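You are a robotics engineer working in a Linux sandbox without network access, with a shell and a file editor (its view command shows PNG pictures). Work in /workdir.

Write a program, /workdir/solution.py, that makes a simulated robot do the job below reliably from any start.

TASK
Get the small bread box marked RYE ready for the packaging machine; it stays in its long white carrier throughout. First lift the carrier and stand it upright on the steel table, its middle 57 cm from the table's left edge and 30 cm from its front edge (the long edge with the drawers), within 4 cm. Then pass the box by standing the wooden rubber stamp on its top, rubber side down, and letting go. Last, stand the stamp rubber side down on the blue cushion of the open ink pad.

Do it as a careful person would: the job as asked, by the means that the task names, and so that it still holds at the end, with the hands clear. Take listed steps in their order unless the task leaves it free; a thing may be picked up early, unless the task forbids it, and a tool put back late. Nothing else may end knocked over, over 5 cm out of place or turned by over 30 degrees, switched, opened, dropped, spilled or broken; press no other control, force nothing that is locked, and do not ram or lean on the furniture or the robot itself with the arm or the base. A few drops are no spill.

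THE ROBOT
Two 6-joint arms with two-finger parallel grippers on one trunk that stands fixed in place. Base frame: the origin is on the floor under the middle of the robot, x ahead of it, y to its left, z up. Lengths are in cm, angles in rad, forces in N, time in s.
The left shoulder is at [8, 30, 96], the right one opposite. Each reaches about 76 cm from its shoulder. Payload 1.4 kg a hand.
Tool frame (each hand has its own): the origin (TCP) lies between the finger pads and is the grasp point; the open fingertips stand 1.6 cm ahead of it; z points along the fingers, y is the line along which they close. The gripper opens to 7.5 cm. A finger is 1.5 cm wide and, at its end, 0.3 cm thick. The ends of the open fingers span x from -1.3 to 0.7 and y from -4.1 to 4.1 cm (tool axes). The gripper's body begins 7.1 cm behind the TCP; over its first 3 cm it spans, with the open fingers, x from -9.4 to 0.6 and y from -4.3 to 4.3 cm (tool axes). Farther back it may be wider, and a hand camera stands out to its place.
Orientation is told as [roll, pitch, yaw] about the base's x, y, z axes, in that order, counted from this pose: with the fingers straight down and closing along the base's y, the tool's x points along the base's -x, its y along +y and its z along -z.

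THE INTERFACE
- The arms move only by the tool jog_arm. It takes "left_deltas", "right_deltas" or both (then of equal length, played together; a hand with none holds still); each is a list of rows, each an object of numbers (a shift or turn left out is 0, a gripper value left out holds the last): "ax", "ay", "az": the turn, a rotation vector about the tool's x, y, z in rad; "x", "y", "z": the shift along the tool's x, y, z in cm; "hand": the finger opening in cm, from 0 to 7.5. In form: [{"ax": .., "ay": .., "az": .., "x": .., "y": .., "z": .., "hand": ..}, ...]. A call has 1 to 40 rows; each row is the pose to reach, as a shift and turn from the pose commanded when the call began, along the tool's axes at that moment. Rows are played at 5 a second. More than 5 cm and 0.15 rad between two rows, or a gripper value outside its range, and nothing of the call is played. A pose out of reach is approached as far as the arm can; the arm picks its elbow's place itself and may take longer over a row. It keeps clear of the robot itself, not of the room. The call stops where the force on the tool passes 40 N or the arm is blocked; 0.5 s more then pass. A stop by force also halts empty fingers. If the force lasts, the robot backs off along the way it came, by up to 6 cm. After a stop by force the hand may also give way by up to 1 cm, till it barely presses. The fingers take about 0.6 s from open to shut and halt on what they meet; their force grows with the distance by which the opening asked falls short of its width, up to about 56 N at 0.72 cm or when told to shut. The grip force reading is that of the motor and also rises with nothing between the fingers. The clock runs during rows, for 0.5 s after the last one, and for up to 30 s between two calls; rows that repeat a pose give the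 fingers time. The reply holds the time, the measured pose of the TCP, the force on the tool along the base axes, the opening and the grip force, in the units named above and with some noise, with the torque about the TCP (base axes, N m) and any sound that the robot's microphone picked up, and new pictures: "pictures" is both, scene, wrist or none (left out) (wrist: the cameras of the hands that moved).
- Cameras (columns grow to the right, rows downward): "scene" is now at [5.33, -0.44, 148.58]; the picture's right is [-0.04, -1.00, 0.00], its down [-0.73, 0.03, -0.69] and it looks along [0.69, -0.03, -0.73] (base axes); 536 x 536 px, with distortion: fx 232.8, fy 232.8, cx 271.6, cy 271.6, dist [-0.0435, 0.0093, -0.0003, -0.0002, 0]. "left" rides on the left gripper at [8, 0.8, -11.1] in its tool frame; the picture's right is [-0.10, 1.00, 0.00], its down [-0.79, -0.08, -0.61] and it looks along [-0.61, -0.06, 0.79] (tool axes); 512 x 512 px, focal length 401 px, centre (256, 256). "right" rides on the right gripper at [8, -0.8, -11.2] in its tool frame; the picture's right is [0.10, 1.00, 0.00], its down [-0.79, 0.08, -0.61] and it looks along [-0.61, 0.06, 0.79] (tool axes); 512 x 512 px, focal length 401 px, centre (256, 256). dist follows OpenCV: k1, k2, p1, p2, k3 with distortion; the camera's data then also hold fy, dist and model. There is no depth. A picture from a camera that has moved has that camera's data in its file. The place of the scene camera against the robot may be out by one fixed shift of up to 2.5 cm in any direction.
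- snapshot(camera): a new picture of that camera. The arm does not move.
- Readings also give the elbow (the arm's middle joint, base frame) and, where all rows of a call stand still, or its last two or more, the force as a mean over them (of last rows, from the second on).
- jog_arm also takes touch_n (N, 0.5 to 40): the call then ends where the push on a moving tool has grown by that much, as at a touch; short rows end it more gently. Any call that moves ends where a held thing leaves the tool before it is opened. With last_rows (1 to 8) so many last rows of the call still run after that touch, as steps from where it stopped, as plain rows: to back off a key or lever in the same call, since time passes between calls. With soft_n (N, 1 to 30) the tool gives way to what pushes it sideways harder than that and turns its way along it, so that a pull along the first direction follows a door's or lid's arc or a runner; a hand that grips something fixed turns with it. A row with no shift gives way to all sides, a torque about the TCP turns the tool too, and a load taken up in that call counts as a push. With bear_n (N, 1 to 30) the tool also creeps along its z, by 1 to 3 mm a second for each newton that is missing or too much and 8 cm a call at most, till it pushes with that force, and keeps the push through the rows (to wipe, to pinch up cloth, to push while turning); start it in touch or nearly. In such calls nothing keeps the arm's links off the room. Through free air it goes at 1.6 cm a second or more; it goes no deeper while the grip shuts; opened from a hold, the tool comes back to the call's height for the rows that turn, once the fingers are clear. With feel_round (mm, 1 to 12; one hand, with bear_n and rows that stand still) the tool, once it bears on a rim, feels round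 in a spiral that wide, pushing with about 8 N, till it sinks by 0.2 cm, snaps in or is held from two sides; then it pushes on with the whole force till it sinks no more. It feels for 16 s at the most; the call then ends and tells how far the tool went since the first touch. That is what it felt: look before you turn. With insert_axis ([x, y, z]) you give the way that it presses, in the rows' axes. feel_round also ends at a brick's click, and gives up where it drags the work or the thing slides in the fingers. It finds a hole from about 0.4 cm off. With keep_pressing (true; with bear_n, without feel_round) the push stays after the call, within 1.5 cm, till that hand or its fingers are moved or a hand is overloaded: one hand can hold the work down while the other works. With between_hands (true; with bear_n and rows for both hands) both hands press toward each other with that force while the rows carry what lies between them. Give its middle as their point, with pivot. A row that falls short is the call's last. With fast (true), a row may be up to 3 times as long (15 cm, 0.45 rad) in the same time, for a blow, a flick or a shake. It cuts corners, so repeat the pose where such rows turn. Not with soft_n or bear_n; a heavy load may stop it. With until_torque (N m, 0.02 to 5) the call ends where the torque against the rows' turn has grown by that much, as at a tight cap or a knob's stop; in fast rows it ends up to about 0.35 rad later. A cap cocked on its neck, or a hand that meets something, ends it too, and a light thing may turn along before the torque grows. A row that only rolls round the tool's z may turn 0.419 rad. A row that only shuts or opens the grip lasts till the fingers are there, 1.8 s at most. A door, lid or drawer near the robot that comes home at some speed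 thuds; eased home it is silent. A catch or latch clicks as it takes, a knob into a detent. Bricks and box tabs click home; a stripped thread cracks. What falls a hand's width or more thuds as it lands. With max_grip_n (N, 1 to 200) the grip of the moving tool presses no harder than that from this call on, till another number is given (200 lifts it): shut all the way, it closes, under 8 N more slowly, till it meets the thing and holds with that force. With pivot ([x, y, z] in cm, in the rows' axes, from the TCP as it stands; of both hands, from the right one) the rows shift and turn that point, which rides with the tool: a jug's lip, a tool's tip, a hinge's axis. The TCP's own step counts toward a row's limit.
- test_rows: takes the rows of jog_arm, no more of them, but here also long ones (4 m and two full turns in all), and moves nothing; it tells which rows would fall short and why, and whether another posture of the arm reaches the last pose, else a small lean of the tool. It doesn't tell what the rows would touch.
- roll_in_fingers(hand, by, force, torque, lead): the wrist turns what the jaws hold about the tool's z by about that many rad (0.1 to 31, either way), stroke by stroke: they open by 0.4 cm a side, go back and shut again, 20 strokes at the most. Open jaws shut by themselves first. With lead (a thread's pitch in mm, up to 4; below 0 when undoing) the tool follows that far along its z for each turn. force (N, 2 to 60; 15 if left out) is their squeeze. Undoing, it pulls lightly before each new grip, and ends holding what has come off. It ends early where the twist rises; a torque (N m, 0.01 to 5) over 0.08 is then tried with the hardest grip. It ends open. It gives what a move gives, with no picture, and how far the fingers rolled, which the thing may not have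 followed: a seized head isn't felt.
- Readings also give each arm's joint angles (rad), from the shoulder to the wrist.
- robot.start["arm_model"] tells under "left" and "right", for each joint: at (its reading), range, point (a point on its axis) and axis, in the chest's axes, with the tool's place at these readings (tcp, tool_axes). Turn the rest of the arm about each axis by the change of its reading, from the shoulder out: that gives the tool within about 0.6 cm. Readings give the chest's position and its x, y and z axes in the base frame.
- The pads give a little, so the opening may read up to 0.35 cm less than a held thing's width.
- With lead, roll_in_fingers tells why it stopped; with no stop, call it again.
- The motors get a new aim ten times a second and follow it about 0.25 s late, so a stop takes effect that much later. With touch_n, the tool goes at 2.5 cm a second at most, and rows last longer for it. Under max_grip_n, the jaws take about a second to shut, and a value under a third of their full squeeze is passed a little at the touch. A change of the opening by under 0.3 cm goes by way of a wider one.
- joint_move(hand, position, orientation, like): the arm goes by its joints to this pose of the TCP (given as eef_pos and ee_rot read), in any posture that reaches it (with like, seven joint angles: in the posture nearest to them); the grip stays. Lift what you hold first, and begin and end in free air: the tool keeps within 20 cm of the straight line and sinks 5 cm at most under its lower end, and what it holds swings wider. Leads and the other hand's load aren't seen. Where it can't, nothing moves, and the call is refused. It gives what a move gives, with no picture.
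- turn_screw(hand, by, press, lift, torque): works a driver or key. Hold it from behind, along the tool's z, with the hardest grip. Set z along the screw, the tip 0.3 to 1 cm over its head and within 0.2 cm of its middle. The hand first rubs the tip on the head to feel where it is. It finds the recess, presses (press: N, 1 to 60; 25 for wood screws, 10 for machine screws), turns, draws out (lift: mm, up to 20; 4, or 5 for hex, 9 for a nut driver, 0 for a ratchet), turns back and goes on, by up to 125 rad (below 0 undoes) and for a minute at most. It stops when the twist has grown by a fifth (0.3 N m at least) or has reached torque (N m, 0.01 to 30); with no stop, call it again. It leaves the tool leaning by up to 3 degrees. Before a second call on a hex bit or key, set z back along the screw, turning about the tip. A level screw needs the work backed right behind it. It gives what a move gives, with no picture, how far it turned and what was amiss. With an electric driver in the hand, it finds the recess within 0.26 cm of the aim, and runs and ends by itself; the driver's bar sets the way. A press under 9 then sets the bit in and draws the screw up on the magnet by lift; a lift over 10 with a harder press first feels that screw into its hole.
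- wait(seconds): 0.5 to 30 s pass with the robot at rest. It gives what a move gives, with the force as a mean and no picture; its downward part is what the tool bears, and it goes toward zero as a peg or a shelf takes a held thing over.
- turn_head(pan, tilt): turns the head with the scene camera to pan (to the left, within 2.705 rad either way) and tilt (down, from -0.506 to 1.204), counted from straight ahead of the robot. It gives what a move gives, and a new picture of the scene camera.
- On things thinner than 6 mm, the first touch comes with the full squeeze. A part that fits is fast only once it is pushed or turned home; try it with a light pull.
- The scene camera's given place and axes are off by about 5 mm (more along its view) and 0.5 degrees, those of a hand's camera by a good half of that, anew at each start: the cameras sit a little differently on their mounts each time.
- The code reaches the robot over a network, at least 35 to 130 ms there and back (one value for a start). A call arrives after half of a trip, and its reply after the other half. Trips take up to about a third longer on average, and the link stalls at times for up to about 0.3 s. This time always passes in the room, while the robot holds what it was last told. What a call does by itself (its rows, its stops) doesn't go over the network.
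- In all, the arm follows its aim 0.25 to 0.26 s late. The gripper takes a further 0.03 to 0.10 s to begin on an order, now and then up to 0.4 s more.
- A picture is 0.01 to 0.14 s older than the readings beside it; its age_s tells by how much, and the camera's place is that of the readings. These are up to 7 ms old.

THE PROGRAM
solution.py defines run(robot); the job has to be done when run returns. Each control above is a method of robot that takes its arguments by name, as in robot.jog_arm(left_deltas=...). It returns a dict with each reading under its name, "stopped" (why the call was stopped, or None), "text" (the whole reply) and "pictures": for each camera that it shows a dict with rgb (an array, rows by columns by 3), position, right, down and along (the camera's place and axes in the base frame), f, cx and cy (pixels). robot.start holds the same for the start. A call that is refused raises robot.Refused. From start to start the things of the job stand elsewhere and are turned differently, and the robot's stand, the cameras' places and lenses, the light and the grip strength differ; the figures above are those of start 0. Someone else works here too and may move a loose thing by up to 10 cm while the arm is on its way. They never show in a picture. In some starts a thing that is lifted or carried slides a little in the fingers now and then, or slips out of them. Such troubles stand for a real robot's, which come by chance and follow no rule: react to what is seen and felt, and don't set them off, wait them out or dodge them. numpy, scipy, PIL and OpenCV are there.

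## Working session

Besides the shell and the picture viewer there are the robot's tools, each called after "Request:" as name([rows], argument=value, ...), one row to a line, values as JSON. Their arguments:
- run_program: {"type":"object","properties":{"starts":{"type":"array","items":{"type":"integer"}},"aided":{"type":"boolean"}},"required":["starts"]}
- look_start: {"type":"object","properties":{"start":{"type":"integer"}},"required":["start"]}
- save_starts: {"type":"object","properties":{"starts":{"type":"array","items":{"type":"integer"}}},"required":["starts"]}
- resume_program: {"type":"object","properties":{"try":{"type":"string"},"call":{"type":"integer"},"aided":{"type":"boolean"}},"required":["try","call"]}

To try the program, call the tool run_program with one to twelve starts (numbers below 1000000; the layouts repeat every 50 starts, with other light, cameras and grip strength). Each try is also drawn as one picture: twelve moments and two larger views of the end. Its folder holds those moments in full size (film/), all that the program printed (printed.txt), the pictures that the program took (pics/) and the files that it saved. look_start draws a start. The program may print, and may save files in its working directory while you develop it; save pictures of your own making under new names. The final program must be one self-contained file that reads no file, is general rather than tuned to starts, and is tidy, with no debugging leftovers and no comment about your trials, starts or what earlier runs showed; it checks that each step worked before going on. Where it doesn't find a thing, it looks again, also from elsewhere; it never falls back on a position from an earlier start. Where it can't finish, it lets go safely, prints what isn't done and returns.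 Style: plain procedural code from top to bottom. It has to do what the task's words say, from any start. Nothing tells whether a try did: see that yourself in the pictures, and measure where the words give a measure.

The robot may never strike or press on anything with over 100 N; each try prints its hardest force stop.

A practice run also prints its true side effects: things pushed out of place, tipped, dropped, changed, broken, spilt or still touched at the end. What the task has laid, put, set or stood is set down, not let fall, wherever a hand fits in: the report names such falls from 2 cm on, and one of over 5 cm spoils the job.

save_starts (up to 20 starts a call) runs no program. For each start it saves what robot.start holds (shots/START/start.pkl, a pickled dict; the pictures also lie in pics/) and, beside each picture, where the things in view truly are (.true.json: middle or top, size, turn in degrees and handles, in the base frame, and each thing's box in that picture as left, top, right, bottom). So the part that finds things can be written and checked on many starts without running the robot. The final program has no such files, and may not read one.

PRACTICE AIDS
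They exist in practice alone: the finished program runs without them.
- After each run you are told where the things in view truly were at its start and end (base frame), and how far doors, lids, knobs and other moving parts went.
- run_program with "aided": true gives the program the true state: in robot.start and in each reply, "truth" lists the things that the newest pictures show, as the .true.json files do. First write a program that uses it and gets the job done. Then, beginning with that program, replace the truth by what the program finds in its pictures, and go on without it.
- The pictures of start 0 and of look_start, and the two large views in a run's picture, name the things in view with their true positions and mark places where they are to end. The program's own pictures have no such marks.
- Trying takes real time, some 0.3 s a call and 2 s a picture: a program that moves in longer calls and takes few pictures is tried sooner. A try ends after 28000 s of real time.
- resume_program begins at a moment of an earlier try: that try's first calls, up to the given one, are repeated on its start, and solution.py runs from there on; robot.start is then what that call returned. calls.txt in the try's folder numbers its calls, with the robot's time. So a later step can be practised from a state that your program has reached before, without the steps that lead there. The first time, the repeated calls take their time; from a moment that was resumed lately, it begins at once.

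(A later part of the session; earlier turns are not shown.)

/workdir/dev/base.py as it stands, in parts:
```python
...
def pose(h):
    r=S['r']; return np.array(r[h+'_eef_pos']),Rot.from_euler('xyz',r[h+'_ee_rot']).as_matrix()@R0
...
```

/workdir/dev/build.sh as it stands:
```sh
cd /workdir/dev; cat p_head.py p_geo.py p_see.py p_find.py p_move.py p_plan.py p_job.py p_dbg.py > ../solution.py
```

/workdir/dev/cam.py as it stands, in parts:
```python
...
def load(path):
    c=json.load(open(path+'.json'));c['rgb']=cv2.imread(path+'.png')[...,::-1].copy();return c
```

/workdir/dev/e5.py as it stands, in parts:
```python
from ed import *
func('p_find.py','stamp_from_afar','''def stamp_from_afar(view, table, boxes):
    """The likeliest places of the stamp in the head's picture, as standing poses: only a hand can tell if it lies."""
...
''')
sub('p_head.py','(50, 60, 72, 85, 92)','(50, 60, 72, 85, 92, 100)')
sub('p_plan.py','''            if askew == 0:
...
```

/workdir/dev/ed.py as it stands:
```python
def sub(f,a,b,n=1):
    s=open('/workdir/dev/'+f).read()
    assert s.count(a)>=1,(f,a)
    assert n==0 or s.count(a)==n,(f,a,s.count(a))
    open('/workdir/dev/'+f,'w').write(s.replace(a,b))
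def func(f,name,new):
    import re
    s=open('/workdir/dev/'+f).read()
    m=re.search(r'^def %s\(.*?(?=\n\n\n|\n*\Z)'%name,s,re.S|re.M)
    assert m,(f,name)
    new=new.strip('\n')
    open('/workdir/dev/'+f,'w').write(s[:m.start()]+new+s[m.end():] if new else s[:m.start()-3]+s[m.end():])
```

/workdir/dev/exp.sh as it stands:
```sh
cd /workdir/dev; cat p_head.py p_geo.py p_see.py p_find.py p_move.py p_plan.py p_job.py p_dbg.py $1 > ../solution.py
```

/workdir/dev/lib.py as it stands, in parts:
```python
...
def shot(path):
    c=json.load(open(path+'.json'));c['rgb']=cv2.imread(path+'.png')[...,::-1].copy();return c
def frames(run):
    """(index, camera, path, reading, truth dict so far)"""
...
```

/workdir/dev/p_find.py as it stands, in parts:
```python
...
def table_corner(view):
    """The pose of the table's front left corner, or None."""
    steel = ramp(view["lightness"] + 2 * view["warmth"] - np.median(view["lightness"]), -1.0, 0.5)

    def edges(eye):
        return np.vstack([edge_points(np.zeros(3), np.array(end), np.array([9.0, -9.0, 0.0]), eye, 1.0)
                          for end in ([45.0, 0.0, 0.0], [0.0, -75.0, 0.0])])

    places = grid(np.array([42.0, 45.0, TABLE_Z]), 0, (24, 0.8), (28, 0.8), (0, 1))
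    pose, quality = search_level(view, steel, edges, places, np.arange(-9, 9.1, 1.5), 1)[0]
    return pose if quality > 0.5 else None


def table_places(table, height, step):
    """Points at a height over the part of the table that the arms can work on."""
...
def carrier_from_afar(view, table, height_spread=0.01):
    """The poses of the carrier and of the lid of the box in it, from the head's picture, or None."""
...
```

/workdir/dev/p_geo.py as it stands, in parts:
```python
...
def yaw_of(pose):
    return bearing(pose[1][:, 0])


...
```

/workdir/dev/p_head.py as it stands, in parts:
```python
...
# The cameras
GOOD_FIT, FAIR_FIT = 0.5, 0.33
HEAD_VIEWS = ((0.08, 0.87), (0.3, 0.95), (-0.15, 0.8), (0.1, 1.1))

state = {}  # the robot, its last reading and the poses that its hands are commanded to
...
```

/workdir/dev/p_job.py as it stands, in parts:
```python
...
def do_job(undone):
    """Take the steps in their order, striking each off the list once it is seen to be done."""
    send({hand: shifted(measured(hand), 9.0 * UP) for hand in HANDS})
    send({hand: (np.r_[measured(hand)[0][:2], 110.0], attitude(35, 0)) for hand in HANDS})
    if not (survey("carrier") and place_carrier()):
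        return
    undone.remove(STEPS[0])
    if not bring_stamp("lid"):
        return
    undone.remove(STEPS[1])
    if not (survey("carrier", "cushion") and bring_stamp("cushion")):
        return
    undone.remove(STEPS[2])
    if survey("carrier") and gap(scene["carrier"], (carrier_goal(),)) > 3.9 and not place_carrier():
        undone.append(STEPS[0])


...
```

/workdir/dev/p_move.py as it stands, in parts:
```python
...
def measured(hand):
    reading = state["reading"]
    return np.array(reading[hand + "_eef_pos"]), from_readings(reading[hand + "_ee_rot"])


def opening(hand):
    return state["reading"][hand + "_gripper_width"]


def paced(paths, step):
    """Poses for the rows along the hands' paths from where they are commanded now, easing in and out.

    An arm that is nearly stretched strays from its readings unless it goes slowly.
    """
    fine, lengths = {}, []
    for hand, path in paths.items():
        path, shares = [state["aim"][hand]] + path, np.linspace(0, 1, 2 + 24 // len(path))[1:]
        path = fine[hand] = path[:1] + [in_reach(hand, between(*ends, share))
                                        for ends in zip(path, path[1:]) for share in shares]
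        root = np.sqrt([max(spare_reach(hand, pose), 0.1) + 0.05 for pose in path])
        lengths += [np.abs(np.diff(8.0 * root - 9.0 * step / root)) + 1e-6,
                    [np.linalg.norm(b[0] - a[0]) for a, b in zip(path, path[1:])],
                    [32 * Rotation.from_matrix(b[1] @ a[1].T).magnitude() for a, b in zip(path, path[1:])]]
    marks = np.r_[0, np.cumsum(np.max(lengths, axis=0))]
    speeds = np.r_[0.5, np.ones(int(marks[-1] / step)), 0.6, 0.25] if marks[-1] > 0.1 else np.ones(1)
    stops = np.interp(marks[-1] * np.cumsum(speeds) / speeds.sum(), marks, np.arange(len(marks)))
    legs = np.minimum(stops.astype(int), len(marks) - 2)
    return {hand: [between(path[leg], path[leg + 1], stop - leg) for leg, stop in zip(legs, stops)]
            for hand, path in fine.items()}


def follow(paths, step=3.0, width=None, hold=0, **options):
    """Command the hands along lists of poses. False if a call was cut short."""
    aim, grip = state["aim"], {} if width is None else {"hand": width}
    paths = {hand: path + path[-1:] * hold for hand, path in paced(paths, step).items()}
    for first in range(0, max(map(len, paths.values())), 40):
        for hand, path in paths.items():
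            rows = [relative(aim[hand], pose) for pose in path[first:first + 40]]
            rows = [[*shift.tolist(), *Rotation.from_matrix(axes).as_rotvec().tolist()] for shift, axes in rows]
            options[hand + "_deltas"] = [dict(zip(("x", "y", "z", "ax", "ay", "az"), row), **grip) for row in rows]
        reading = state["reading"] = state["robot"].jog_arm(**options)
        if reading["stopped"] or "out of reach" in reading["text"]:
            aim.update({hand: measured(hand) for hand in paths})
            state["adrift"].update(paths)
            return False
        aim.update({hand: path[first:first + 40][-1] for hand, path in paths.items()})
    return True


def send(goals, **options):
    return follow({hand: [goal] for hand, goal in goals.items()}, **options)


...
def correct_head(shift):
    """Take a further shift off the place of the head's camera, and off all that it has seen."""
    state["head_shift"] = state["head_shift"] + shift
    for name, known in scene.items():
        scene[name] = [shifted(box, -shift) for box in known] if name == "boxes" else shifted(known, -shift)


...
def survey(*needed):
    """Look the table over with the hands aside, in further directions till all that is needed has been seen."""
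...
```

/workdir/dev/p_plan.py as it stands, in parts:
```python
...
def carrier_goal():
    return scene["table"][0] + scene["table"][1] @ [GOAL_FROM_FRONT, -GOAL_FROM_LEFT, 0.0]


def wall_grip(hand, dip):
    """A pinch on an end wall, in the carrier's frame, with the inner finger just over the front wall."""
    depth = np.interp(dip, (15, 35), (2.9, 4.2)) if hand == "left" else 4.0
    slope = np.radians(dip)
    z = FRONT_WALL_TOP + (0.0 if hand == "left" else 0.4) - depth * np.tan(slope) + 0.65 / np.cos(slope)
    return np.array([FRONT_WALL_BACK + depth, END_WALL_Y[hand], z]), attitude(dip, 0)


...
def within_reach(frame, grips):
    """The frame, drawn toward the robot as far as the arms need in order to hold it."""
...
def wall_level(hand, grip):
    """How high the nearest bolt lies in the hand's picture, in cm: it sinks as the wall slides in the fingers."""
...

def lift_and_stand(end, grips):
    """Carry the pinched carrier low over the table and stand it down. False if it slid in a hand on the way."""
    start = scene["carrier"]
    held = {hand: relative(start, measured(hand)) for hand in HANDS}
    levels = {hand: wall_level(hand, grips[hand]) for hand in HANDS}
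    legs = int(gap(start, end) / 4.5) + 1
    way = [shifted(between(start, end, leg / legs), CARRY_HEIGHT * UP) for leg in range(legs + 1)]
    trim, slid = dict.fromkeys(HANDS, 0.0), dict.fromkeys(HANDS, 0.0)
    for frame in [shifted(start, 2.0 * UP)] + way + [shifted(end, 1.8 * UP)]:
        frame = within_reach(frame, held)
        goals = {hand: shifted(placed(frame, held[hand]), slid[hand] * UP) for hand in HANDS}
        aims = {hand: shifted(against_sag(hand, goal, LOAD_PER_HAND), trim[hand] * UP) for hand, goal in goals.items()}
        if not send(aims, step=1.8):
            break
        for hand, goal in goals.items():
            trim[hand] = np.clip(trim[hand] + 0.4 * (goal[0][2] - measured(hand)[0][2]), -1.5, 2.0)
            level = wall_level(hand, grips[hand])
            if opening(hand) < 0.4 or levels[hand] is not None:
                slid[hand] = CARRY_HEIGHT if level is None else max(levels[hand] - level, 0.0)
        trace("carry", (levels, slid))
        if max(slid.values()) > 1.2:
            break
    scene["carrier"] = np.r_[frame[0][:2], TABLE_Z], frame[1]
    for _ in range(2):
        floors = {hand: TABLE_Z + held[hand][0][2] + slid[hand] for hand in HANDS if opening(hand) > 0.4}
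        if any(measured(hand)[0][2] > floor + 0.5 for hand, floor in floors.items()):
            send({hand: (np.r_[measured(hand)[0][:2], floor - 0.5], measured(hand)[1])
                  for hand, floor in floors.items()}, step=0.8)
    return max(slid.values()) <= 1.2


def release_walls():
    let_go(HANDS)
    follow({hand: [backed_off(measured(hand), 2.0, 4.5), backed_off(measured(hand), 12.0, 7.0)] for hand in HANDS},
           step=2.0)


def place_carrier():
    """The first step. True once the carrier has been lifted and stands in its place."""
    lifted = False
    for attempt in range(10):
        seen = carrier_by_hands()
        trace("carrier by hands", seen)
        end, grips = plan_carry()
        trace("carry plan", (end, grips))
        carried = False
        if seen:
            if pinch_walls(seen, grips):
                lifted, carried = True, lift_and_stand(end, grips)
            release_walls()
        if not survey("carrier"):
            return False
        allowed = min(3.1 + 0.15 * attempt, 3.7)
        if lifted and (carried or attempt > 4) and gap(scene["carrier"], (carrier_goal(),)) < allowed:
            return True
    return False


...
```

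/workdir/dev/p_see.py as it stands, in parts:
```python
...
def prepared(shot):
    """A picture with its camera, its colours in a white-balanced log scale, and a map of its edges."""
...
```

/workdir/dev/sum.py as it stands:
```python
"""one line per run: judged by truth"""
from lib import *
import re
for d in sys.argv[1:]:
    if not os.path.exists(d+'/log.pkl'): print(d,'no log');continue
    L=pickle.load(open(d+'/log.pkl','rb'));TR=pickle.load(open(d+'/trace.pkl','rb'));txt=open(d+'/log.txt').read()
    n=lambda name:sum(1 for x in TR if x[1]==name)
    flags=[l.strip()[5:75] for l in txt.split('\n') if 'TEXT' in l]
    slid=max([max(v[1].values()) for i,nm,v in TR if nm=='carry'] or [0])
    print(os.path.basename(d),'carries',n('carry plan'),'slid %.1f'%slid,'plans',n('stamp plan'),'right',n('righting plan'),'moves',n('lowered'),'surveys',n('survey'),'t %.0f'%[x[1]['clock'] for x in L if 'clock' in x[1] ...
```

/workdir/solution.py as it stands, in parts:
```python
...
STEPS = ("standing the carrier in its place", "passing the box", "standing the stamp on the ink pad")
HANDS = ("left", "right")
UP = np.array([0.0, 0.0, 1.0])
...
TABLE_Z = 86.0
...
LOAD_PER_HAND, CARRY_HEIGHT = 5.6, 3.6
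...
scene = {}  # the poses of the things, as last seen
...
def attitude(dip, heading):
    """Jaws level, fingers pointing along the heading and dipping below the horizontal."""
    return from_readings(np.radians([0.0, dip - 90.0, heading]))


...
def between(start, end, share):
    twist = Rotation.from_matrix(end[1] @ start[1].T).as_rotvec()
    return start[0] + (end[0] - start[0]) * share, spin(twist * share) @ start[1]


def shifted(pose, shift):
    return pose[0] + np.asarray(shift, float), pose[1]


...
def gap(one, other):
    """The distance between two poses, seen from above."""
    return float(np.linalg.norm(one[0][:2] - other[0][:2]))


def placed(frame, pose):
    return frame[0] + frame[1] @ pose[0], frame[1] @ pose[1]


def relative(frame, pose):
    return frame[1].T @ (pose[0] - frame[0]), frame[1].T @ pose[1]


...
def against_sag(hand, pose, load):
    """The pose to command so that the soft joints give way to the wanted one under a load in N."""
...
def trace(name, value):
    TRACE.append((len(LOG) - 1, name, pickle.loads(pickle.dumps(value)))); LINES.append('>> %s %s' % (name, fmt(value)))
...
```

```bash
cd /workdir/dev; cp -r /workdir/dev /workdir/dev_backup_018 2>/dev/null; cat > e.py <<'E'
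from ed import *
sub('p_move.py','def paced(paths, step):','def paced(paths, step, caution):')
sub('p_move.py','8.0 * root - 9.0 * step / root','8.0 * root - caution * step / root')
sub('p_move.py','def follow(paths, step=3.0, width=None, hold=0, **options):','def follow(paths, step=3.0, width=None, hold=0, caution=9.0, **options):')
sub('p_move.py','paced(paths, step).items()','paced(paths, step, caution).items()')
func('p_plan.py','lift_and_stand','''
def lift_and_stand(end, grips):
    """Carry the pinched carrier low over the table and stand it down. False if it slid in a hand on the way.

    The moves are brisk, because a loaded arm that lingers behind its command counts as blocked.
    """
    start = scene["carrier"]
    held = {hand: relative(start, measured(hand)) for hand in HANDS}
    levels = {hand: wall_level(hand, grips[hand]) for hand in HANDS}
    trim, slid = dict.fromkeys(HANDS, 0.0), dict.fromkeys(HANDS, 0.0)

    def raised(frame, height):
        return within_reach(shifted(frame, height * UP), held)

    def holding(hand, frame):
        return shifted(placed(frame, held[hand]), slid[hand] * UP)

    def bearing_up(hand, frame):
        return shifted(against_sag(hand, holding(hand, frame), LOAD_PER_HAND), trim[hand] * UP)

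    first, last = raised(start, CARRY_HEIGHT), raised(end, CARRY_HEIGHT)
    shares = np.linspace(0, 1, int(gap(first, last) / 4.5 + 1.6))
    for frame in [raised(start, 2.0)] + [between(first, last, share) for share in shares]:
        if not send({hand: bearing_up(hand, frame) for hand in HANDS}, step=2.4, caution=0):
            break
        for hand in HANDS:
            trim[hand] = np.clip(trim[hand] + 0.4 * (holding(hand, frame)[0] - measured(hand)[0])[2], -1.5, 2.0)
            level = wall_level(hand, grips[hand])
            if opening(hand) < 0.4 or levels[hand] is not None:
                slid[hand] = CARRY_HEIGHT if level is None else max(levels[hand] - level, 0.0)
        trace("carry", (levels, slid))
        if max(slid.values()) > 1.2:
            break
    else:
        frame = raised(end, -0.3)
        follow({hand: [bearing_up(hand, raised(end, 1.0)), holding(hand, frame)] for hand in HANDS},
               step=1.8, caution=0)
    scene["carrier"] = np.r_[frame[0][:2], TABLE_Z], frame[1]
    for _ in range(2):
        floors = {hand: TABLE_Z + held[hand][0][2] + slid[hand] for hand in HANDS if opening(hand) > 0.4}
        if any(measured(hand)[0][2] > floor + 0.5 for hand, floor in floors.items()):
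            send({hand: (np.r_[measured(hand)[0][:2], floor - 0.5], measured(hand)[1])
                  for hand, floor in floors.items()}, step=1.5, caution=0)
    return max(slid.values()) <= 1.2
''')
sub('p_plan.py','''        allowed = min(3.1 + 0.15 * attempt, 3.7)
        if lifted and (carried or attempt > 4) and gap(scene["carrier"], (carrier_goal(),)) < allowed:''','''        trace("off goal", scene["carrier"][0] - carrier_goal())
        if lifted and (carried or attempt > 4) and off_goal() < min(3.1 + 0.15 * attempt, 4.0):''')
sub('p_plan.py','''def wall_grip(hand, dip):''','''def off_goal():
    return np.linalg.norm((scene["carrier"][0] - carrier_goal())[:2])


def wall_grip(hand, dip):''')
sub('p_job.py','gap(scene["carrier"], (carrier_goal(),)) > 3.9','off_goal() > 4.2')
E
python3 e.py; cat > x2.py <<'E'

def do_job(undone):
    send({hand: shifted(measured(hand), 9.0 * UP) for hand in HANDS})
    send({hand: (np.r_[measured(hand)[0][:2], 110.0], attitude(35, 0)) for hand in HANDS})
    if survey("carrier") and place_carrier():
        undone.remove(STEPS[0])
E
bash exp.sh x2.py; python3 -c "import ast;ast.parse(open('../solution.py').read())"
```

```text
(no output)
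```

Request:
run_program(starts=[51,19,101,69], aided=true)

```text
start 51: the program ran to its end; ended at 92 s after 60 calls; force stops 0; side effects: none; picture: runs/019_start51/film.png
truly, at the start (base frame, cm): walled loaf carrier middle [58.2, -15.1, 92.9], turned 0.0 degrees; buffer table top [90.0, -29.0, 86.0], turned -90.0 degrees; rubber stamp middle [55.0, 20.2, 89.9], turned -166.0 degrees; small rye bread box middle [58.7, -15.0, 92.0], turned -90.0 degrees; ink pad top [72.4, 24.5, 87.4], turned 176.0 degrees; ink pad middle [72.2, 20.9, 86.8], turned 176.0 degrees; tool drawer middle [67.5, 6.0, 74.3], slid to 0.0 (shut 0.0, open 36.0)
truly, at the end (base frame, cm): walled loaf carrier middle [78.5, -13.7, 92.9], turned 8.0 degrees; buffer table top [90.0, -29.0, 86.0], turned -90.0 degrees; rubber stamp middle [55.0, 20.2, 89.9], turned -166.0 degrees; small rye bread box middle [79.0, -13.5, 92.0], turned -82.0 degrees; ink pad top [72.4, 24.5, 87.4], turned 176.0 degrees
truly, parts that move: tool drawer slides from 0 (shut) to 360 (open) mm: 0 at the start, 0 to 0 on the way, 0 at the end; supply drawer slides from 0 (shut) to 360 (open) mm: 0 at the start, 0 to 0 on the way, 0 at the end; feed pusher slides from 0 (shut) to 1280 (open) mm: 0 at the start, 0 to 0 on the way, 0 at the end
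Not done: passing the box; standing the stamp on the ink pad

start 19: the program ran to its end; ended at 60 s after 43 calls; force stops 0; side effects: none; picture: runs/019_start19/film.png
truly, at the start (base frame, cm): walled loaf carrier middle [51.9, -20.1, 92.9], turned 0.0 degrees; buffer table top [85.0, -34.0, 86.0], turned -90.0 degrees; rubber stamp middle [50.4, 15.5, 89.9], turned -56.0 degrees; small rye bread box middle [52.4, -20.0, 92.0], turned -90.0 degrees; ink pad top [59.8, 11.0, 87.4], turned -90.0 degrees; ink pad middle [63.4, 11.0, 86.8], turned -90.0 degrees; tool drawer middle [62.5, 1.0, 74.3], slid to 0.0 (shut 0.0, open 36.0); small white bread box middle [79.4, 21.0, 91.5], turned -92.0 degrees
truly, at the end (base frame, cm): walled loaf carrier middle [73.7, -18.0, 92.9], turned 5.0 degrees; buffer table top [85.0, -34.0, 86.0], turned -90.0 degrees; rubber stamp middle [50.4, 15.5, 89.9], turned -56.0 degrees; small rye bread box middle [74.2, -17.9, 92.0], turned -85.0 degrees; ink pad top [59.8, 11.0, 87.4], turned -90.0 degrees
truly, parts that move: tool drawer slides from 0 (shut) to 360 (open) mm: 0 at the start, 0 to 0 on the way, 0 at the end; supply drawer slides from 0 (shut) to 360 (open) mm: 0 at the start, 0 to 0 on the way, 0 at the end; feed pusher slides from 0 (shut) to 1280 (open) mm: 0 at the start, 0 to 0 on the way, 0 at the end
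Not done: passing the box; standing the stamp on the ink pad

start 101: the program ran to its end; ended at 57 s after 39 calls; force stops 0; side effects: none; picture: runs/019_start101/film.png
truly, at the start (base frame, cm): walled loaf carrier middle [58.2, -15.1, 92.9], turned 0.0 degrees; buffer table top [90.0, -29.0, 86.0], turned -90.0 degrees; rubber stamp middle [55.0, 20.2, 89.9], turned -166.0 degrees; small rye bread box middle [58.7, -15.0, 92.0], turned -90.0 degrees; ink pad top [72.4, 24.5, 87.4], turned 176.0 degrees; ink pad middle [72.2, 20.9, 86.8], turned 176.0 degrees; tool drawer middle [67.5, 6.0, 74.3], slid to 0.0 (shut 0.0, open 36.0)
truly, at the end (base frame, cm): walled loaf carrier middle [78.4, -12.8, 92.9], turned 3.0 degrees; buffer table top [90.0, -29.0, 86.0], turned -90.0 degrees; rubber stamp middle [55.0, 20.2, 89.9], turned -166.0 degrees; small rye bread box middle [78.9, -12.6, 92.0], turned -87.0 degrees; ink pad top [72.4, 24.5, 87.4], turned 176.0 degrees
truly, parts that move: tool drawer slides from 0 (shut) to 360 (open) mm: 0 at the start, 0 to 0 on the way, 0 at the end; supply drawer slides from 0 (shut) to 360 (open) mm: 0 at the start, 0 to 0 on the way, 0 at the end; feed pusher slides from 0 (shut) to 1280 (open) mm: 0 at the start, 0 to 0 on the way, 0 at the end
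Not done: passing the box; standing the stamp on the ink pad

start 69: the program ran to its end; ended at 60 s after 42 calls; force stops 0; side effects: none; picture: runs/019_start69/film.png
truly, at the start (base frame, cm): walled loaf carrier middle [51.9, -20.1, 92.9], turned 0.0 degrees; buffer table top [85.0, -34.0, 86.0], turned -90.0 degrees; rubber stamp middle [50.4, 15.5, 89.9], turned -56.0 degrees; small rye bread box middle [52.4, -20.0, 92.0], turned -90.0 degrees; ink pad top [59.8, 11.0, 87.4], turned -90.0 degrees; ink pad middle [63.4, 11.0, 86.8], turned -90.0 degrees; tool drawer middle [62.5, 1.0, 74.3], slid to 0.0 (shut 0.0, open 36.0); small white bread box middle [79.4, 21.0, 91.5], turned -92.0 degrees
truly, at the end (base frame, cm): walled loaf carrier middle [74.1, -17.8, 92.9], turned 5.0 degrees; buffer table top [85.0, -34.0, 86.0], turned -90.0 degrees; rubber stamp middle [50.4, 15.5, 89.9], turned -56.0 degrees; small rye bread box middle [74.6, -17.6, 92.0], turned -85.0 degrees; ink pad top [59.8, 11.0, 87.4], turned -90.0 degrees
truly, parts that move: tool drawer slides from 0 (shut) to 360 (open) mm: 0 at the start, 0 to 0 on the way, 0 at the end; supply drawer slides from 0 (shut) to 360 (open) mm: 0 at the start, 0 to 0 on the way, 0 at the end; feed pusher slides from 0 (shut) to 1280 (open) mm: 0 at the start, 0 to 0 on the way, 0 at the end
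Not done: passing the box; standing the stamp on the ink pad
```

```bash
cd /workdir/dev; python3 sum.py ../runs/019_*; for r in 51 19 101 69; do echo == $r; grep "off goal\|carry plan\|by hands" ../runs/019_start$r/log.txt | cut -c1-130; done; grep -v snapshot ../runs/019_start101/log.txt | sed -n 14,62p | cut -c1-120
```

```text
019_start101 carries 1 slid 0.0 plans 0 right 0 moves 0 surveys 2 t 57 [] 
019_start19 carries 1 slid 0.0 plans 0 right 0 moves 0 surveys 2 t 60 [] 
019_start51 carries 2 slid 5.4 plans 0 right 0 moves 0 surveys 3 t 92 [] 
019_start69 carries 1 slid 0.0 plans 0 right 0 moves 0 surveys 2 t 60 [] 
== 51
>> carrier by hands {left: <58.2 -15.5 86.2 y-0 t1>, right: <57.9 -14.3 86.2 y3 t4>}
>> carry plan (<78.4 -13.1 86.0 y8 t0>, {left: <-3.0 19.0 11.7 y180 t105>, right: <-1.9 -18.6 12.2 y180 t100>})
>> off goal [-23.53, -0.88, 0.0]
>> carrier by hands {left: <57.4 -16.1 86.2 y-1 t1>, right: <57.2 -14.9 86.3 y2 t4>}
>> carry plan (<78.5 -13.2 86.0 y8 t0>, {left: <-3.0 19.0 11.7 y180 t105>, right: <-1.9 -18.6 12.2 y180 t100>})
>> off goal [-2.34, 1.09, 0.0]
== 19
>> carrier by hands {left: <51.7 -20.1 84.0 y-5 t8>, right: <52.0 -20.4 86.1 y0 t1>}
>> carry plan (<74.5 -18.7 86.0 y4 t0>, {left: <-3.0 19.0 11.7 y180 t105>, right: <-1.9 -18.6 11.5 y180 t110>})
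>> off goal [-2.27, 1.7, -0.0]
== 101
>> carrier by hands {left: <58.6 -15.3 86.0 y1 t1>, right: <57.6 -14.2 86.3 y2 t4>}
>> carry plan (<78.6 -12.0 86.0 y4 t0>, {left: <-3.0 19.0 11.7 y180 t105>, right: <-1.9 -18.6 12.2 y180 t100>})
>> off goal [-2.13, 1.16, 0.0]
== 69
>> carrier by hands {left: <51.5 -20.1 84.2 y-4 t8>, right: <51.7 -19.8 85.9 y0 t1>}
>> carry plan (<74.4 -18.3 86.0 y4 t0>, {left: <-3.0 19.0 11.7 y180 t105>, right: <-1.9 -18.6 11.5 y180 t110>})
>> off goal [-1.88, 1.63, -0.0]
#7 l [45.0, -1.6, 101.2] dip 42 hd 0 q 1.27 Fz -3 w 7.50 t 22
#7 r [44.6, -27.6, 100.7] dip 44 hd 0 q 1.99 Fz -4 w 7.50 t 22
>> carrier by hands {left: <58.6 -15.3 86.0 y1 t1>, right: <57.6 -14.2 86.3 y2 t4>}
>> carry plan (<78.6 -12.0 86.0 y4 t0>, {left: <-3.0 19.0 11.7 y180 t105>, right: <-1.9 -18.6 12.2 y180 t100>})
#11 l [55.0, 3.8, 100.9] dip 14 hd 1 q 1.76 Fz 2 w 7.50 t 27
#11 r [56.2, -33.0, 101.4] dip 9 hd 3 q 2.20 Fz 2 w 7.50 t 27
      = bread block [90.0, -50.0, 91.9] yNone tNone
      = small white bread box [85.7, 26.0, 91.5] y-92.0 t0
#12 l [55.3, 3.6, 97.8] dip 14 hd 1 q 1.82 Fz 2 w 7.50 t 29
#12 r [56.6, -33.0, 98.5] dip 8 hd 2 q 2.25 Fz 2 w 7.50 t 29
#13 l [55.4, 3.7, 97.8] dip 14 hd 1 q 1.82 Fz 3 w 0.78 t 30
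#13 r [56.6, -33.5, 98.5] dip 8 hd 1 q 2.25 Fz 2 w 0.80 t 30
      = walled loaf carrier [58.2, -15.2, 92.9] y0.0 t0
#16 l [55.5, 3.5, 99.0] dip 14 hd 0 q 1.79 Fz -8 w 0.78 t 32
#16 r [56.6, -33.9, 99.7] dip 9 hd -0 q 2.23 Fz -10 w 0.80 t 32
      = walled loaf carrier [58.2, -15.5, 93.7] y0.0 t1
>> carry ({left: 3.63, right: 4.93}, {left: 0.00, right: 0.01})
#19 l [55.5, 3.4, 100.9] dip 14 hd 0 q 1.74 Fz -8 w 0.78 t 34
#19 r [56.6, -33.8, 101.7] dip 9 hd 0 q 2.19 Fz -10 w 0.78 t 34
      = walled loaf carrier [58.3, -15.6, 95.7] y0.0 t1
>> carry ({left: 3.63, right: 4.93}, {left: 0.03, right: 0.00})
#22 l [59.8, 4.3, 102.5] dip 13 hd 1 q 1.56 Fz -6 w 0.78 t 36
#22 r [61.4, -33.0, 103.0] dip 8 hd 1 q 1.97 Fz -3 w 0.78 t 36
      = walled loaf carrier [62.8, -14.7, 97.2] y1.0 t1
>> carry ({left: 3.63, right: 4.93}, {left: 0.04, right: 0.00})
#25 l [64.5, 5.0, 102.3] dip 13 hd 2 q 1.34 Fz -6 w 0.78 t 37
#25 r [66.6, -32.3, 102.9] dip 7 hd 1 q 1.72 Fz -6 w 0.78 t 37
      = walled loaf carrier [67.8, -14.1, 97.0] y1.0 t1
      = walled loaf carrier [67.8, -14.0, 97.0] y1.0 t1
      = walled loaf carrier [67.8, -14.1, 97.0] y1.0 t1
>> carry ({left: 3.63, right: 4.93}, {left: 0.02, right: 0.00})
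#28 l [69.1, 5.8, 102.2] dip 13 hd 2 q 1.06 Fz -6 w 0.78 t 39
#28 r [71.7, -31.4, 102.8] dip 7 hd 2 q 1.42 Fz -7 w 0.78 t 39
      = walled loaf carrier [72.7, -13.2, 96.8] y2.0 t1
>> carry ({left: 3.63, right: 4.93}, {left: 0.02, right: 0.00})
#31 l [73.9, 6.6, 101.9] dip 13 hd 3 q 0.51 Fz -8 w 0.78 t 41
#31 r [76.8, -30.6, 102.5] dip 7 hd 3 q 1.03 Fz -5 w 0.78 t 41
      = walled loaf carrier [77.7, -12.4, 96.5] y2.0 t1
>> carry ({left: 3.63, right: 4.93}, {left: 0.03, right: 0.01})
#34 l [74.6, 6.2, 98.0] dip 14 hd 3 q 0.48 Fz -2 w 0.78 t 44
#34 r [77.7, -31.1, 98.8] dip 8 hd 3 q 1.02 Fz 1 w 0.78 t 44
      = walled loaf carrier [78.4, -12.8, 92.9] y3.0 t0
#35 l [74.6, 6.2, 98.0] dip 14 hd 3 q 0.47 Fz -0 w 0.78 t 45
#35 r [77.7, -31.1, 98.8] dip 8 hd 3 q 1.02 Fz 0 w 0.78 t 45
#36 l [74.6, 6.2, 97.9] dip 14 hd 3 q 0.48 Fz 0 w 7.50 t 47
#36 r [77.7, -31.1, 98.8] dip 8 hd 3 q 1.02 Fz 1 w 7.50 t 47
#37 l [62.9, 5.5, 104.1] dip 15 hd 3 q 1.33 Fz 1 w 7.50 t 52
#37 r [65.9, -31.6, 105.1] dip 9 hd 3 q 1.67 Fz -1 w 7.50 t 52
#38 l [27.9, 48.0, 109.8] dip 35 hd 25 q 2.00 Fz -1 w 7.50 t 56
```

```bash
cd /workdir/dev; cat > t_tab.py <<'E'
from lib import *
from multiprocessing import Pool
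def one(d):
    F=[f for f in frames(d) if f[1]=='scene' and f[0]>0]
    L=pickle.load(open(d+'/log.pkl','rb'))
    F=[f for f in F if L[f[0]][0]=='turn_head']
    if len(F)<2: return None
    scene.clear();state.update(head_shift=np.zeros(3),searched=[])
    out=[]
    for f in F[:2]:
        v=prepared(shot(f[2]));v['eye']-=state['head_shift']
        if 'table' not in scene:
            table=table_corner(v);found=carrier_from_afar(v,table,2.0);correct_head(UP*(found[0][0][2]-TABLE_Z));v['eye']-=state['head_shift'];scene['table']=table_corner(v)
        c=carrier_from_afar(v,scene['table'])
        if not c: return None
        T=f[4];g=np.array(T['buffer tableT']['top'])+[-9,14,0]
        out.append(((carrier_goal()-c[0][0])-(g-np.array(T['walled loaf carrier']['centre'])))[:2])
    return os.path.basename(d),out[0],out[1],yaw_of(scene['table']),state['head_shift'][2],g[:2]
if __name__=='__main__':
    ds={}
    for d in sorted(glob.glob('../runs/01*_start*')):
        if os.path.exists(d+'/log.pkl'): ds[d.split('_')[-1]]=d
    with Pool(4) as p: R=[r for r in p.map(one,list(ds.values())) if r]
    for r in R: print(r[0],r[1].round(1),r[2].round(1),'yaw %.1f dz %.1f'%r[3:5],r[5])
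    for k in (1,2): A=np.array([r[k] for r in R]);print(A.mean(0),A.std(0))
E
nproc; time python3 t_tab.py
```

```text
2
010_start0 [0.1 0.6] [-0.2  0.6] yaw 0.5 dz -0.4 [ 71. -25.]
014_start1 [-0.1 -0.1] [-0.2 -0.2] yaw 0.3 dz 1.4 [ 81. -15.]
010_start2 [0.1 0.3] [-0.1  0.1] yaw 0.8 dz 1.1 [ 71. -15.]
010_start4 [0.1 0.8] [-0.2  1. ] yaw -0.4 dz 1.4 [ 66. -10.]
010_start5 [0.  0.5] [-0.3  0.5] yaw 0.3 dz 1.1 [ 71. -25.]
010_start6 [0.2 0.3] [-0.   0.1] yaw 1.0 dz 0.1 [66. -5.]
011_start10 [0.1 0.2] [-0.1  0.2] yaw 0.1 dz 1.2 [ 66. -10.]
011_start11 [0.2 0.3] [-0.1  0.1] yaw 0.4 dz 1.3 [ 66. -10.]
014_start12 [0.1 0. ] [-0.1  0. ] yaw 0.3 dz 0.2 [ 66. -10.]
011_start13 [0.1 0.9] [-0.2  0.8] yaw 0.3 dz -0.8 [ 71. -25.]
011_start15 [0.1 0.7] [-0.   0.7] yaw 0.1 dz 0.9 [ 66. -15.]
011_start7 [0.2 0.7] [-0.2  0.6] yaw 0.2 dz 1.2 [ 66. -15.]
011_start8 [0.1 0.2] [-0.1  0.4] yaw -0.2 dz 0.8 [ 66. -15.]
014_start9 [ 0.2 -0.2] [-0.1 -0.1] yaw 0.2 dz 0.9 [66. -5.]
014_start16 [0.1 0.2] [-0. -0.] yaw 0.4 dz 0.5 [ 71. -15.]
014_start17 [0.  0.8] [-0.2  0.8] yaw 0.1 dz 2.2 [ 71. -15.]
017_start18 [0.1 0.9] [-0.2  0.7] yaw 0.4 dz 0.0 [ 71. -10.]
019_start19 [0.1 0.3] [-0.   0.3] yaw 0.1 dz 0.8 [ 76. -20.]
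017_start20 [0.1 0.6] [-0.   0.4] yaw 0.5 dz 1.8 [66. -5.]
018_start21 [-0.1  0.1] [-0.1  0.1] yaw -0.5 dz 1.1 [ 66. -10.]
017_start22 [0.1 0.3] [0.  0.3] yaw 0.2 dz -0.1 [ 61. -10.]
017_start23 [0.2 0.6] [-0.   0.3] yaw 0.7 dz 1.7 [ 61. -15.]
017_start24 [0.  0.4] [0.  0.5] yaw -0.3 dz 1.2 [ 66. -10.]
017_start25 [0.1 0.4] [-0.2  0.6] yaw -0.4 dz 0.1 [ 66. -10.]
018_start26 [0.1 0.3] [-0.1  0.1] yaw 0.5 dz 1.0 [ 71. -15.]
018_start27 [0.1 0.7] [-0.1  0.5] yaw 0.5 dz 0.4 [71. -5.]
018_start28 [0.1 0.2] [-0.   0.3] yaw 0.1 dz 0.1 [ 66. -20.]
018_start29 [0.2 0.3] [-0.1  0.1] yaw 0.5 dz 0.8 [71. -5.]
018_start50 [0.1 0.4] [-0.1  0.4] yaw 0.2 dz 1.0 [ 71. -25.]
019_start51 [0.  0.2] [0.  0.2] yaw 0.1 dz 1.1 [ 81. -15.]
019_start101 [-0.1  1.3] [-0.5  1. ] yaw 0.2 dz 0.3 [ 81. -15.]
019_start69 [0.  0.6] [-0.   0.6] yaw -0.1 dz 0.3 [ 76. -20.]
[0.0913119  0.42966776] [0.0806615 0.3193328]
[-0.10507285  0.3715721 ] [0.10113901 0.30574245]
real	1m24.647s
user	2m34.512s
sys	0m12.379s
```

```bash
cd /workdir/dev; cat > e.py <<'E'
from ed import *
sub('p_find.py','''    return pose if quality > 0.5 else None


def table_places''','''    return shifted(pose, -EDGE_GLARE * pose[1][:, 1]) if quality > 0.5 else None


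def table_places''')
sub('p_head.py','GOOD_FIT, FAIR_FIT = 0.5, 0.33\n','GOOD_FIT, FAIR_FIT = 0.5, 0.33\nEDGE_GLARE = 0.4  # by how much the bright table seems to overlap the dark floor\n')
E
python3 e.py; sed -n 14,40p ../runs/018_start19/log.txt | grep -v snapshot | cut -c1-150; echo; sed -n 14,40p ../runs/019_start19/log.txt | grep -v snapshot | cut -c1-150; echo;  grep -v snapshot ../runs/018_start21/log.txt | sed -n 14,50p | cut -c1-150
```

```text
>> survey {carrier: <52.4 -19.8 86.0 y-0 t0>, lid: <52.9 -19.3 97.5 y-0 t0>, cushion: <60.4 11.5 87.4 y89 t0>, boxes: (<83.1 23.7 86.0 y17 t0>, <86.0 
#7 l [38.5, -6.4, 101.3] dip 43 hd 0 q 1.21 Fz -3 w 7.50 t 20
#7 r [38.4, -32.3, 101.4] dip 43 hd -0 q 2.17 Fz 0 w 7.50 t 20
>> carrier by hands {left: <51.6 -20.2 83.9 y-4 t8>, right: <52.0 -20.4 86.1 y0 t1>}
>> carry plan (<74.4 -18.7 86.0 y4 t0>, {left: <-3.0 19.0 11.7 y180 t105>, right: <-1.9 -18.6 11.5 y180 t110>})
#11 l [49.4, -0.9, 98.7] dip 18 hd -4 q 1.79 Fz 0 w 7.50 t 24
#11 r [49.7, -39.0, 100.2] dip 20 hd 1 q 2.25 Fz -2 w 7.50 t 24
      = bread block [85.0, -55.0, 91.9] yNone tNone
#12 r [50.3, -39.1, 100.8] dip 19 hd 0 q 2.23 Fz -1 w 7.50 t 26
#13 l [49.8, -1.2, 95.8] dip 17 hd -4 q 1.85 Fz 2 w 7.50 t 27
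#13 r [50.5, -39.2, 97.8] dip 19 hd 0 q 2.30 Fz 3 w 7.50 t 27
#14 l [49.9, -1.0, 96.0] dip 16 hd -3 q 1.85 Fz 3 w 0.80 t 29
#14 r [50.6, -39.0, 97.7] dip 19 hd 1 q 2.30 Fz 1 w 0.80 t 29
      = walled loaf carrier [52.0, -20.4, 92.9] y0.0 t0
#17 l [49.8, -1.2, 96.6] dip 17 hd -4 q 1.82 Fz -8 w 0.78 t 31
#17 r [52.0, -39.4, 104.6] dip 10 hd 0 q 2.23 Fz -2 w 0.00 t 31
      = walled loaf carrier [51.9, -20.7, 93.1] y0.0 t1
>> carry ({left: 2.97, right: 2.92}, {left: 0.04, right: 3.60})
#19 l [49.6, -1.1, 96.0] dip 18 hd -5 q 1.83 Fz -1 w 0.78 t 32
   TEXT stopped in row 2 (right hand): the held thing left the tool; the commanded pose is now the measured one
      = walled loaf carrier [51.8, -20.6, 92.9] y0.0 t0

>> survey {carrier: <52.4 -19.8 86.0 y-0 t0>, lid: <52.9 -19.3 97.5 y0 t0>, cushion: <60.4 11.4 87.4 y89 t0>, boxes: (<82.8 23.6 86.0 y17 t0>, <86.0 -
#7 l [38.5, -6.4, 101.3] dip 42 hd 0 q 1.22 Fz -3 w 7.50 t 22
#7 r [38.3, -32.3, 101.2] dip 43 hd -0 q 2.17 Fz 0 w 7.50 t 22
>> carrier by hands {left: <51.7 -20.1 84.0 y-5 t8>, right: <52.0 -20.4 86.1 y0 t1>}
>> carry plan (<74.5 -18.7 86.0 y4 t0>, {left: <-3.0 19.0 11.7 y180 t105>, right: <-1.9 -18.6 11.5 y180 t110>})
#11 l [49.9, -0.8, 98.8] dip 19 hd -5 q 1.78 Fz -1 w 7.50 t 27
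#11 r [49.7, -39.1, 100.3] dip 20 hd 0 q 2.25 Fz -1 w 7.50 t 27
      = bread block [85.0, -55.0, 91.9] yNone tNone
#12 r [50.1, -39.0, 100.7] dip 20 hd 0 q 2.24 Fz -2 w 7.50 t 28
#13 l [50.3, -1.2, 95.8] dip 18 hd -5 q 1.83 Fz 2 w 7.50 t 30
#13 r [50.4, -39.2, 97.8] dip 19 hd 0 q 2.31 Fz 2 w 7.50 t 30
#14 l [50.4, -0.9, 95.8] dip 18 hd -5 q 1.83 Fz 3 w 0.80 t 31
#14 r [50.4, -39.1, 97.7] dip 19 hd 0 q 2.31 Fz 1 w 0.80 t 31
      = walled loaf carrier [52.0, -20.5, 92.9] y0.0 t0
#17 l [50.4, -1.0, 96.7] dip 19 hd -5 q 1.80 Fz -10 w 0.80 t 33
#17 r [50.4, -39.0, 98.9] dip 19 hd -0 q 2.28 Fz -8 w 0.80 t 33
      = walled loaf carrier [51.9, -20.6, 93.7] y0.0 t1
>> carry ({left: 3.17, right: 2.86}, {left: 0.00, right: 0.00})
#20 l [50.4, -1.0, 98.7] dip 19 hd -5 q 1.76 Fz -9 w 0.80 t 35
#20 r [50.4, -39.1, 100.8] dip 19 hd -0 q 2.22 Fz -10 w 0.80 t 35

#6 turn_head [0.08, 0.87]
>> survey {carrier: <40.8 -10.3 86.0 y-0 t0>, lid: <41.2 -9.9 97.5 y-2 t0>, cushion: <63.0 16.4 87.4 y85 t0>, boxes: (<68.8 30.9 86.0 y-1 t0>, <73.7 -
#7 l [27.0, 3.0, 101.0] dip 43 hd -0 q 1.83 Fz -2 w 7.50 t 21
#7 r [26.8, -23.0, 101.1] dip 43 hd 0 q 2.33 Fz 1 w 7.50 t 21
>> carrier by hands {left: <41.8 -10.7 86.4 y1 t5>, right: <42.0 -10.3 85.8 y-0 t1>}
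>> carry plan (<66.1 -10.3 86.0 y-0 t0>, {left: <-1.7 19.0 9.7 y180 t125>, right: <-1.9 -18.6 10.7 y180 t120>})
#11 l [39.5, 8.2, 99.6] dip 34 hd 1 q 2.06 Fz 2 w 7.50 t 25
#11 r [40.0, -28.8, 99.8] dip 29 hd -1 q 2.44 Fz 1 w 7.50 t 25
#12 l [39.8, 8.2, 99.2] dip 34 hd 1 q 2.07 Fz 2 w 7.50 t 26
#13 l [40.2, 7.8, 96.0] dip 33 hd 1 q 2.17 Fz 4 w 7.50 t 28
#13 r [40.0, -29.0, 96.2] dip 29 hd -1 q 2.57 Fz 1 w 7.50 t 28
#14 l [40.3, 8.0, 96.0] dip 33 hd 1 q 2.18 Fz 4 w 0.80 t 30
#14 r [40.1, -28.8, 96.2] dip 29 hd -0 q 2.57 Fz 1 w 0.80 t 30
      = walled loaf carrier [41.7, -10.2, 92.9] y0.0 t0
#17 l [41.1, 7.4, 99.1] dip 31 hd 1 q 2.11 Fz -4 w 0.98 t 32
#17 r [39.9, -29.4, 97.5] dip 29 hd -1 q 2.52 Fz -7 w 0.80 t 32
      = walled loaf carrier [41.4, -11.1, 93.5] y0.0 t2
>> carry ({left: 1.41, right: 1.45}, {left: 2.76, right: 0.01})
#20 l [41.1, 7.6, 98.8] dip 30 hd 1 q 2.12 Fz 4 w 0.80 t 35
#20 r [39.9, -29.3, 96.2] dip 29 hd -2 q 2.56 Fz 5 w 0.80 t 35
      = walled loaf carrier [41.5, -10.8, 92.9] y0.0 t0
#21 l [41.1, 7.6, 98.8] dip 30 hd 1 q 2.12 Fz -1 w 0.80 t 36
#21 r [39.9, -29.2, 96.2] dip 29 hd -2 q 2.56 Fz -1 w 0.80 t 36
#22 l [41.1, 7.6, 98.8] dip 30 hd 1 q 2.12 Fz 1 w 7.50 t 38
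#22 r [39.9, -29.3, 96.2] dip 29 hd -2 q 2.56 Fz -1 w 7.48 t 38
#23 l [29.1, 7.2, 105.2] dip 31 hd 1 q 2.02 Fz 0 w 7.50 t 41
#23 r [28.1, -28.9, 102.9] dip 30 hd -2 q 2.47 Fz -3 w 7.48 t 41
#24 l [28.0, 47.8, 109.6] dip 36 hd 25 q 2.00 Fz 0 w 7.50 t 44
#24 r [28.0, -48.0, 109.8] dip 35 hd -25 q 2.00 Fz -4 w 7.48 t 44
#25 turn_head [0.08, 0.87]
>> survey {carrier: <41.7 -11.2 86.0 y-0 t0>, lid: <42.1 -10.7 97.5 y-2 t0>, cushion: <64.1 16.2 87.4 y84 t0>, boxes: (<69.9 30.8 86.0 y-2 t0>, <74.7 
#26 l [27.8, 2.4, 100.9] dip 43 hd -0 q 1.81 Fz -3 w 7.50 t 52
#26 r [27.6, -23.6, 101.3] dip 43 hd -0 q 2.32 Fz 1 w 7.48 t 52
>> carrier by hands {left: <41.5 -11.5 86.5 y1 t5>, right: <41.8 -11.0 85.8 y-1 t1>}
>> carry plan (<66.1 -10.3 86.0 y-0 t0>, {left: <-1.7 19.0 9.7 y180 t125>, right: <-1.9 -18.6 10.7 y180 t120>})
#30 l [39.6, 7.6, 99.7] dip 34 hd 0 q 2.05 Fz 2 w 7.50 t 56
#30 r [39.7, -29.7, 99.8] dip 29 hd -1 q 2.45 Fz 1 w 7.48 t 56
```

```bash
cd /workdir/dev; bash build.sh
```

```text
(no output)
```

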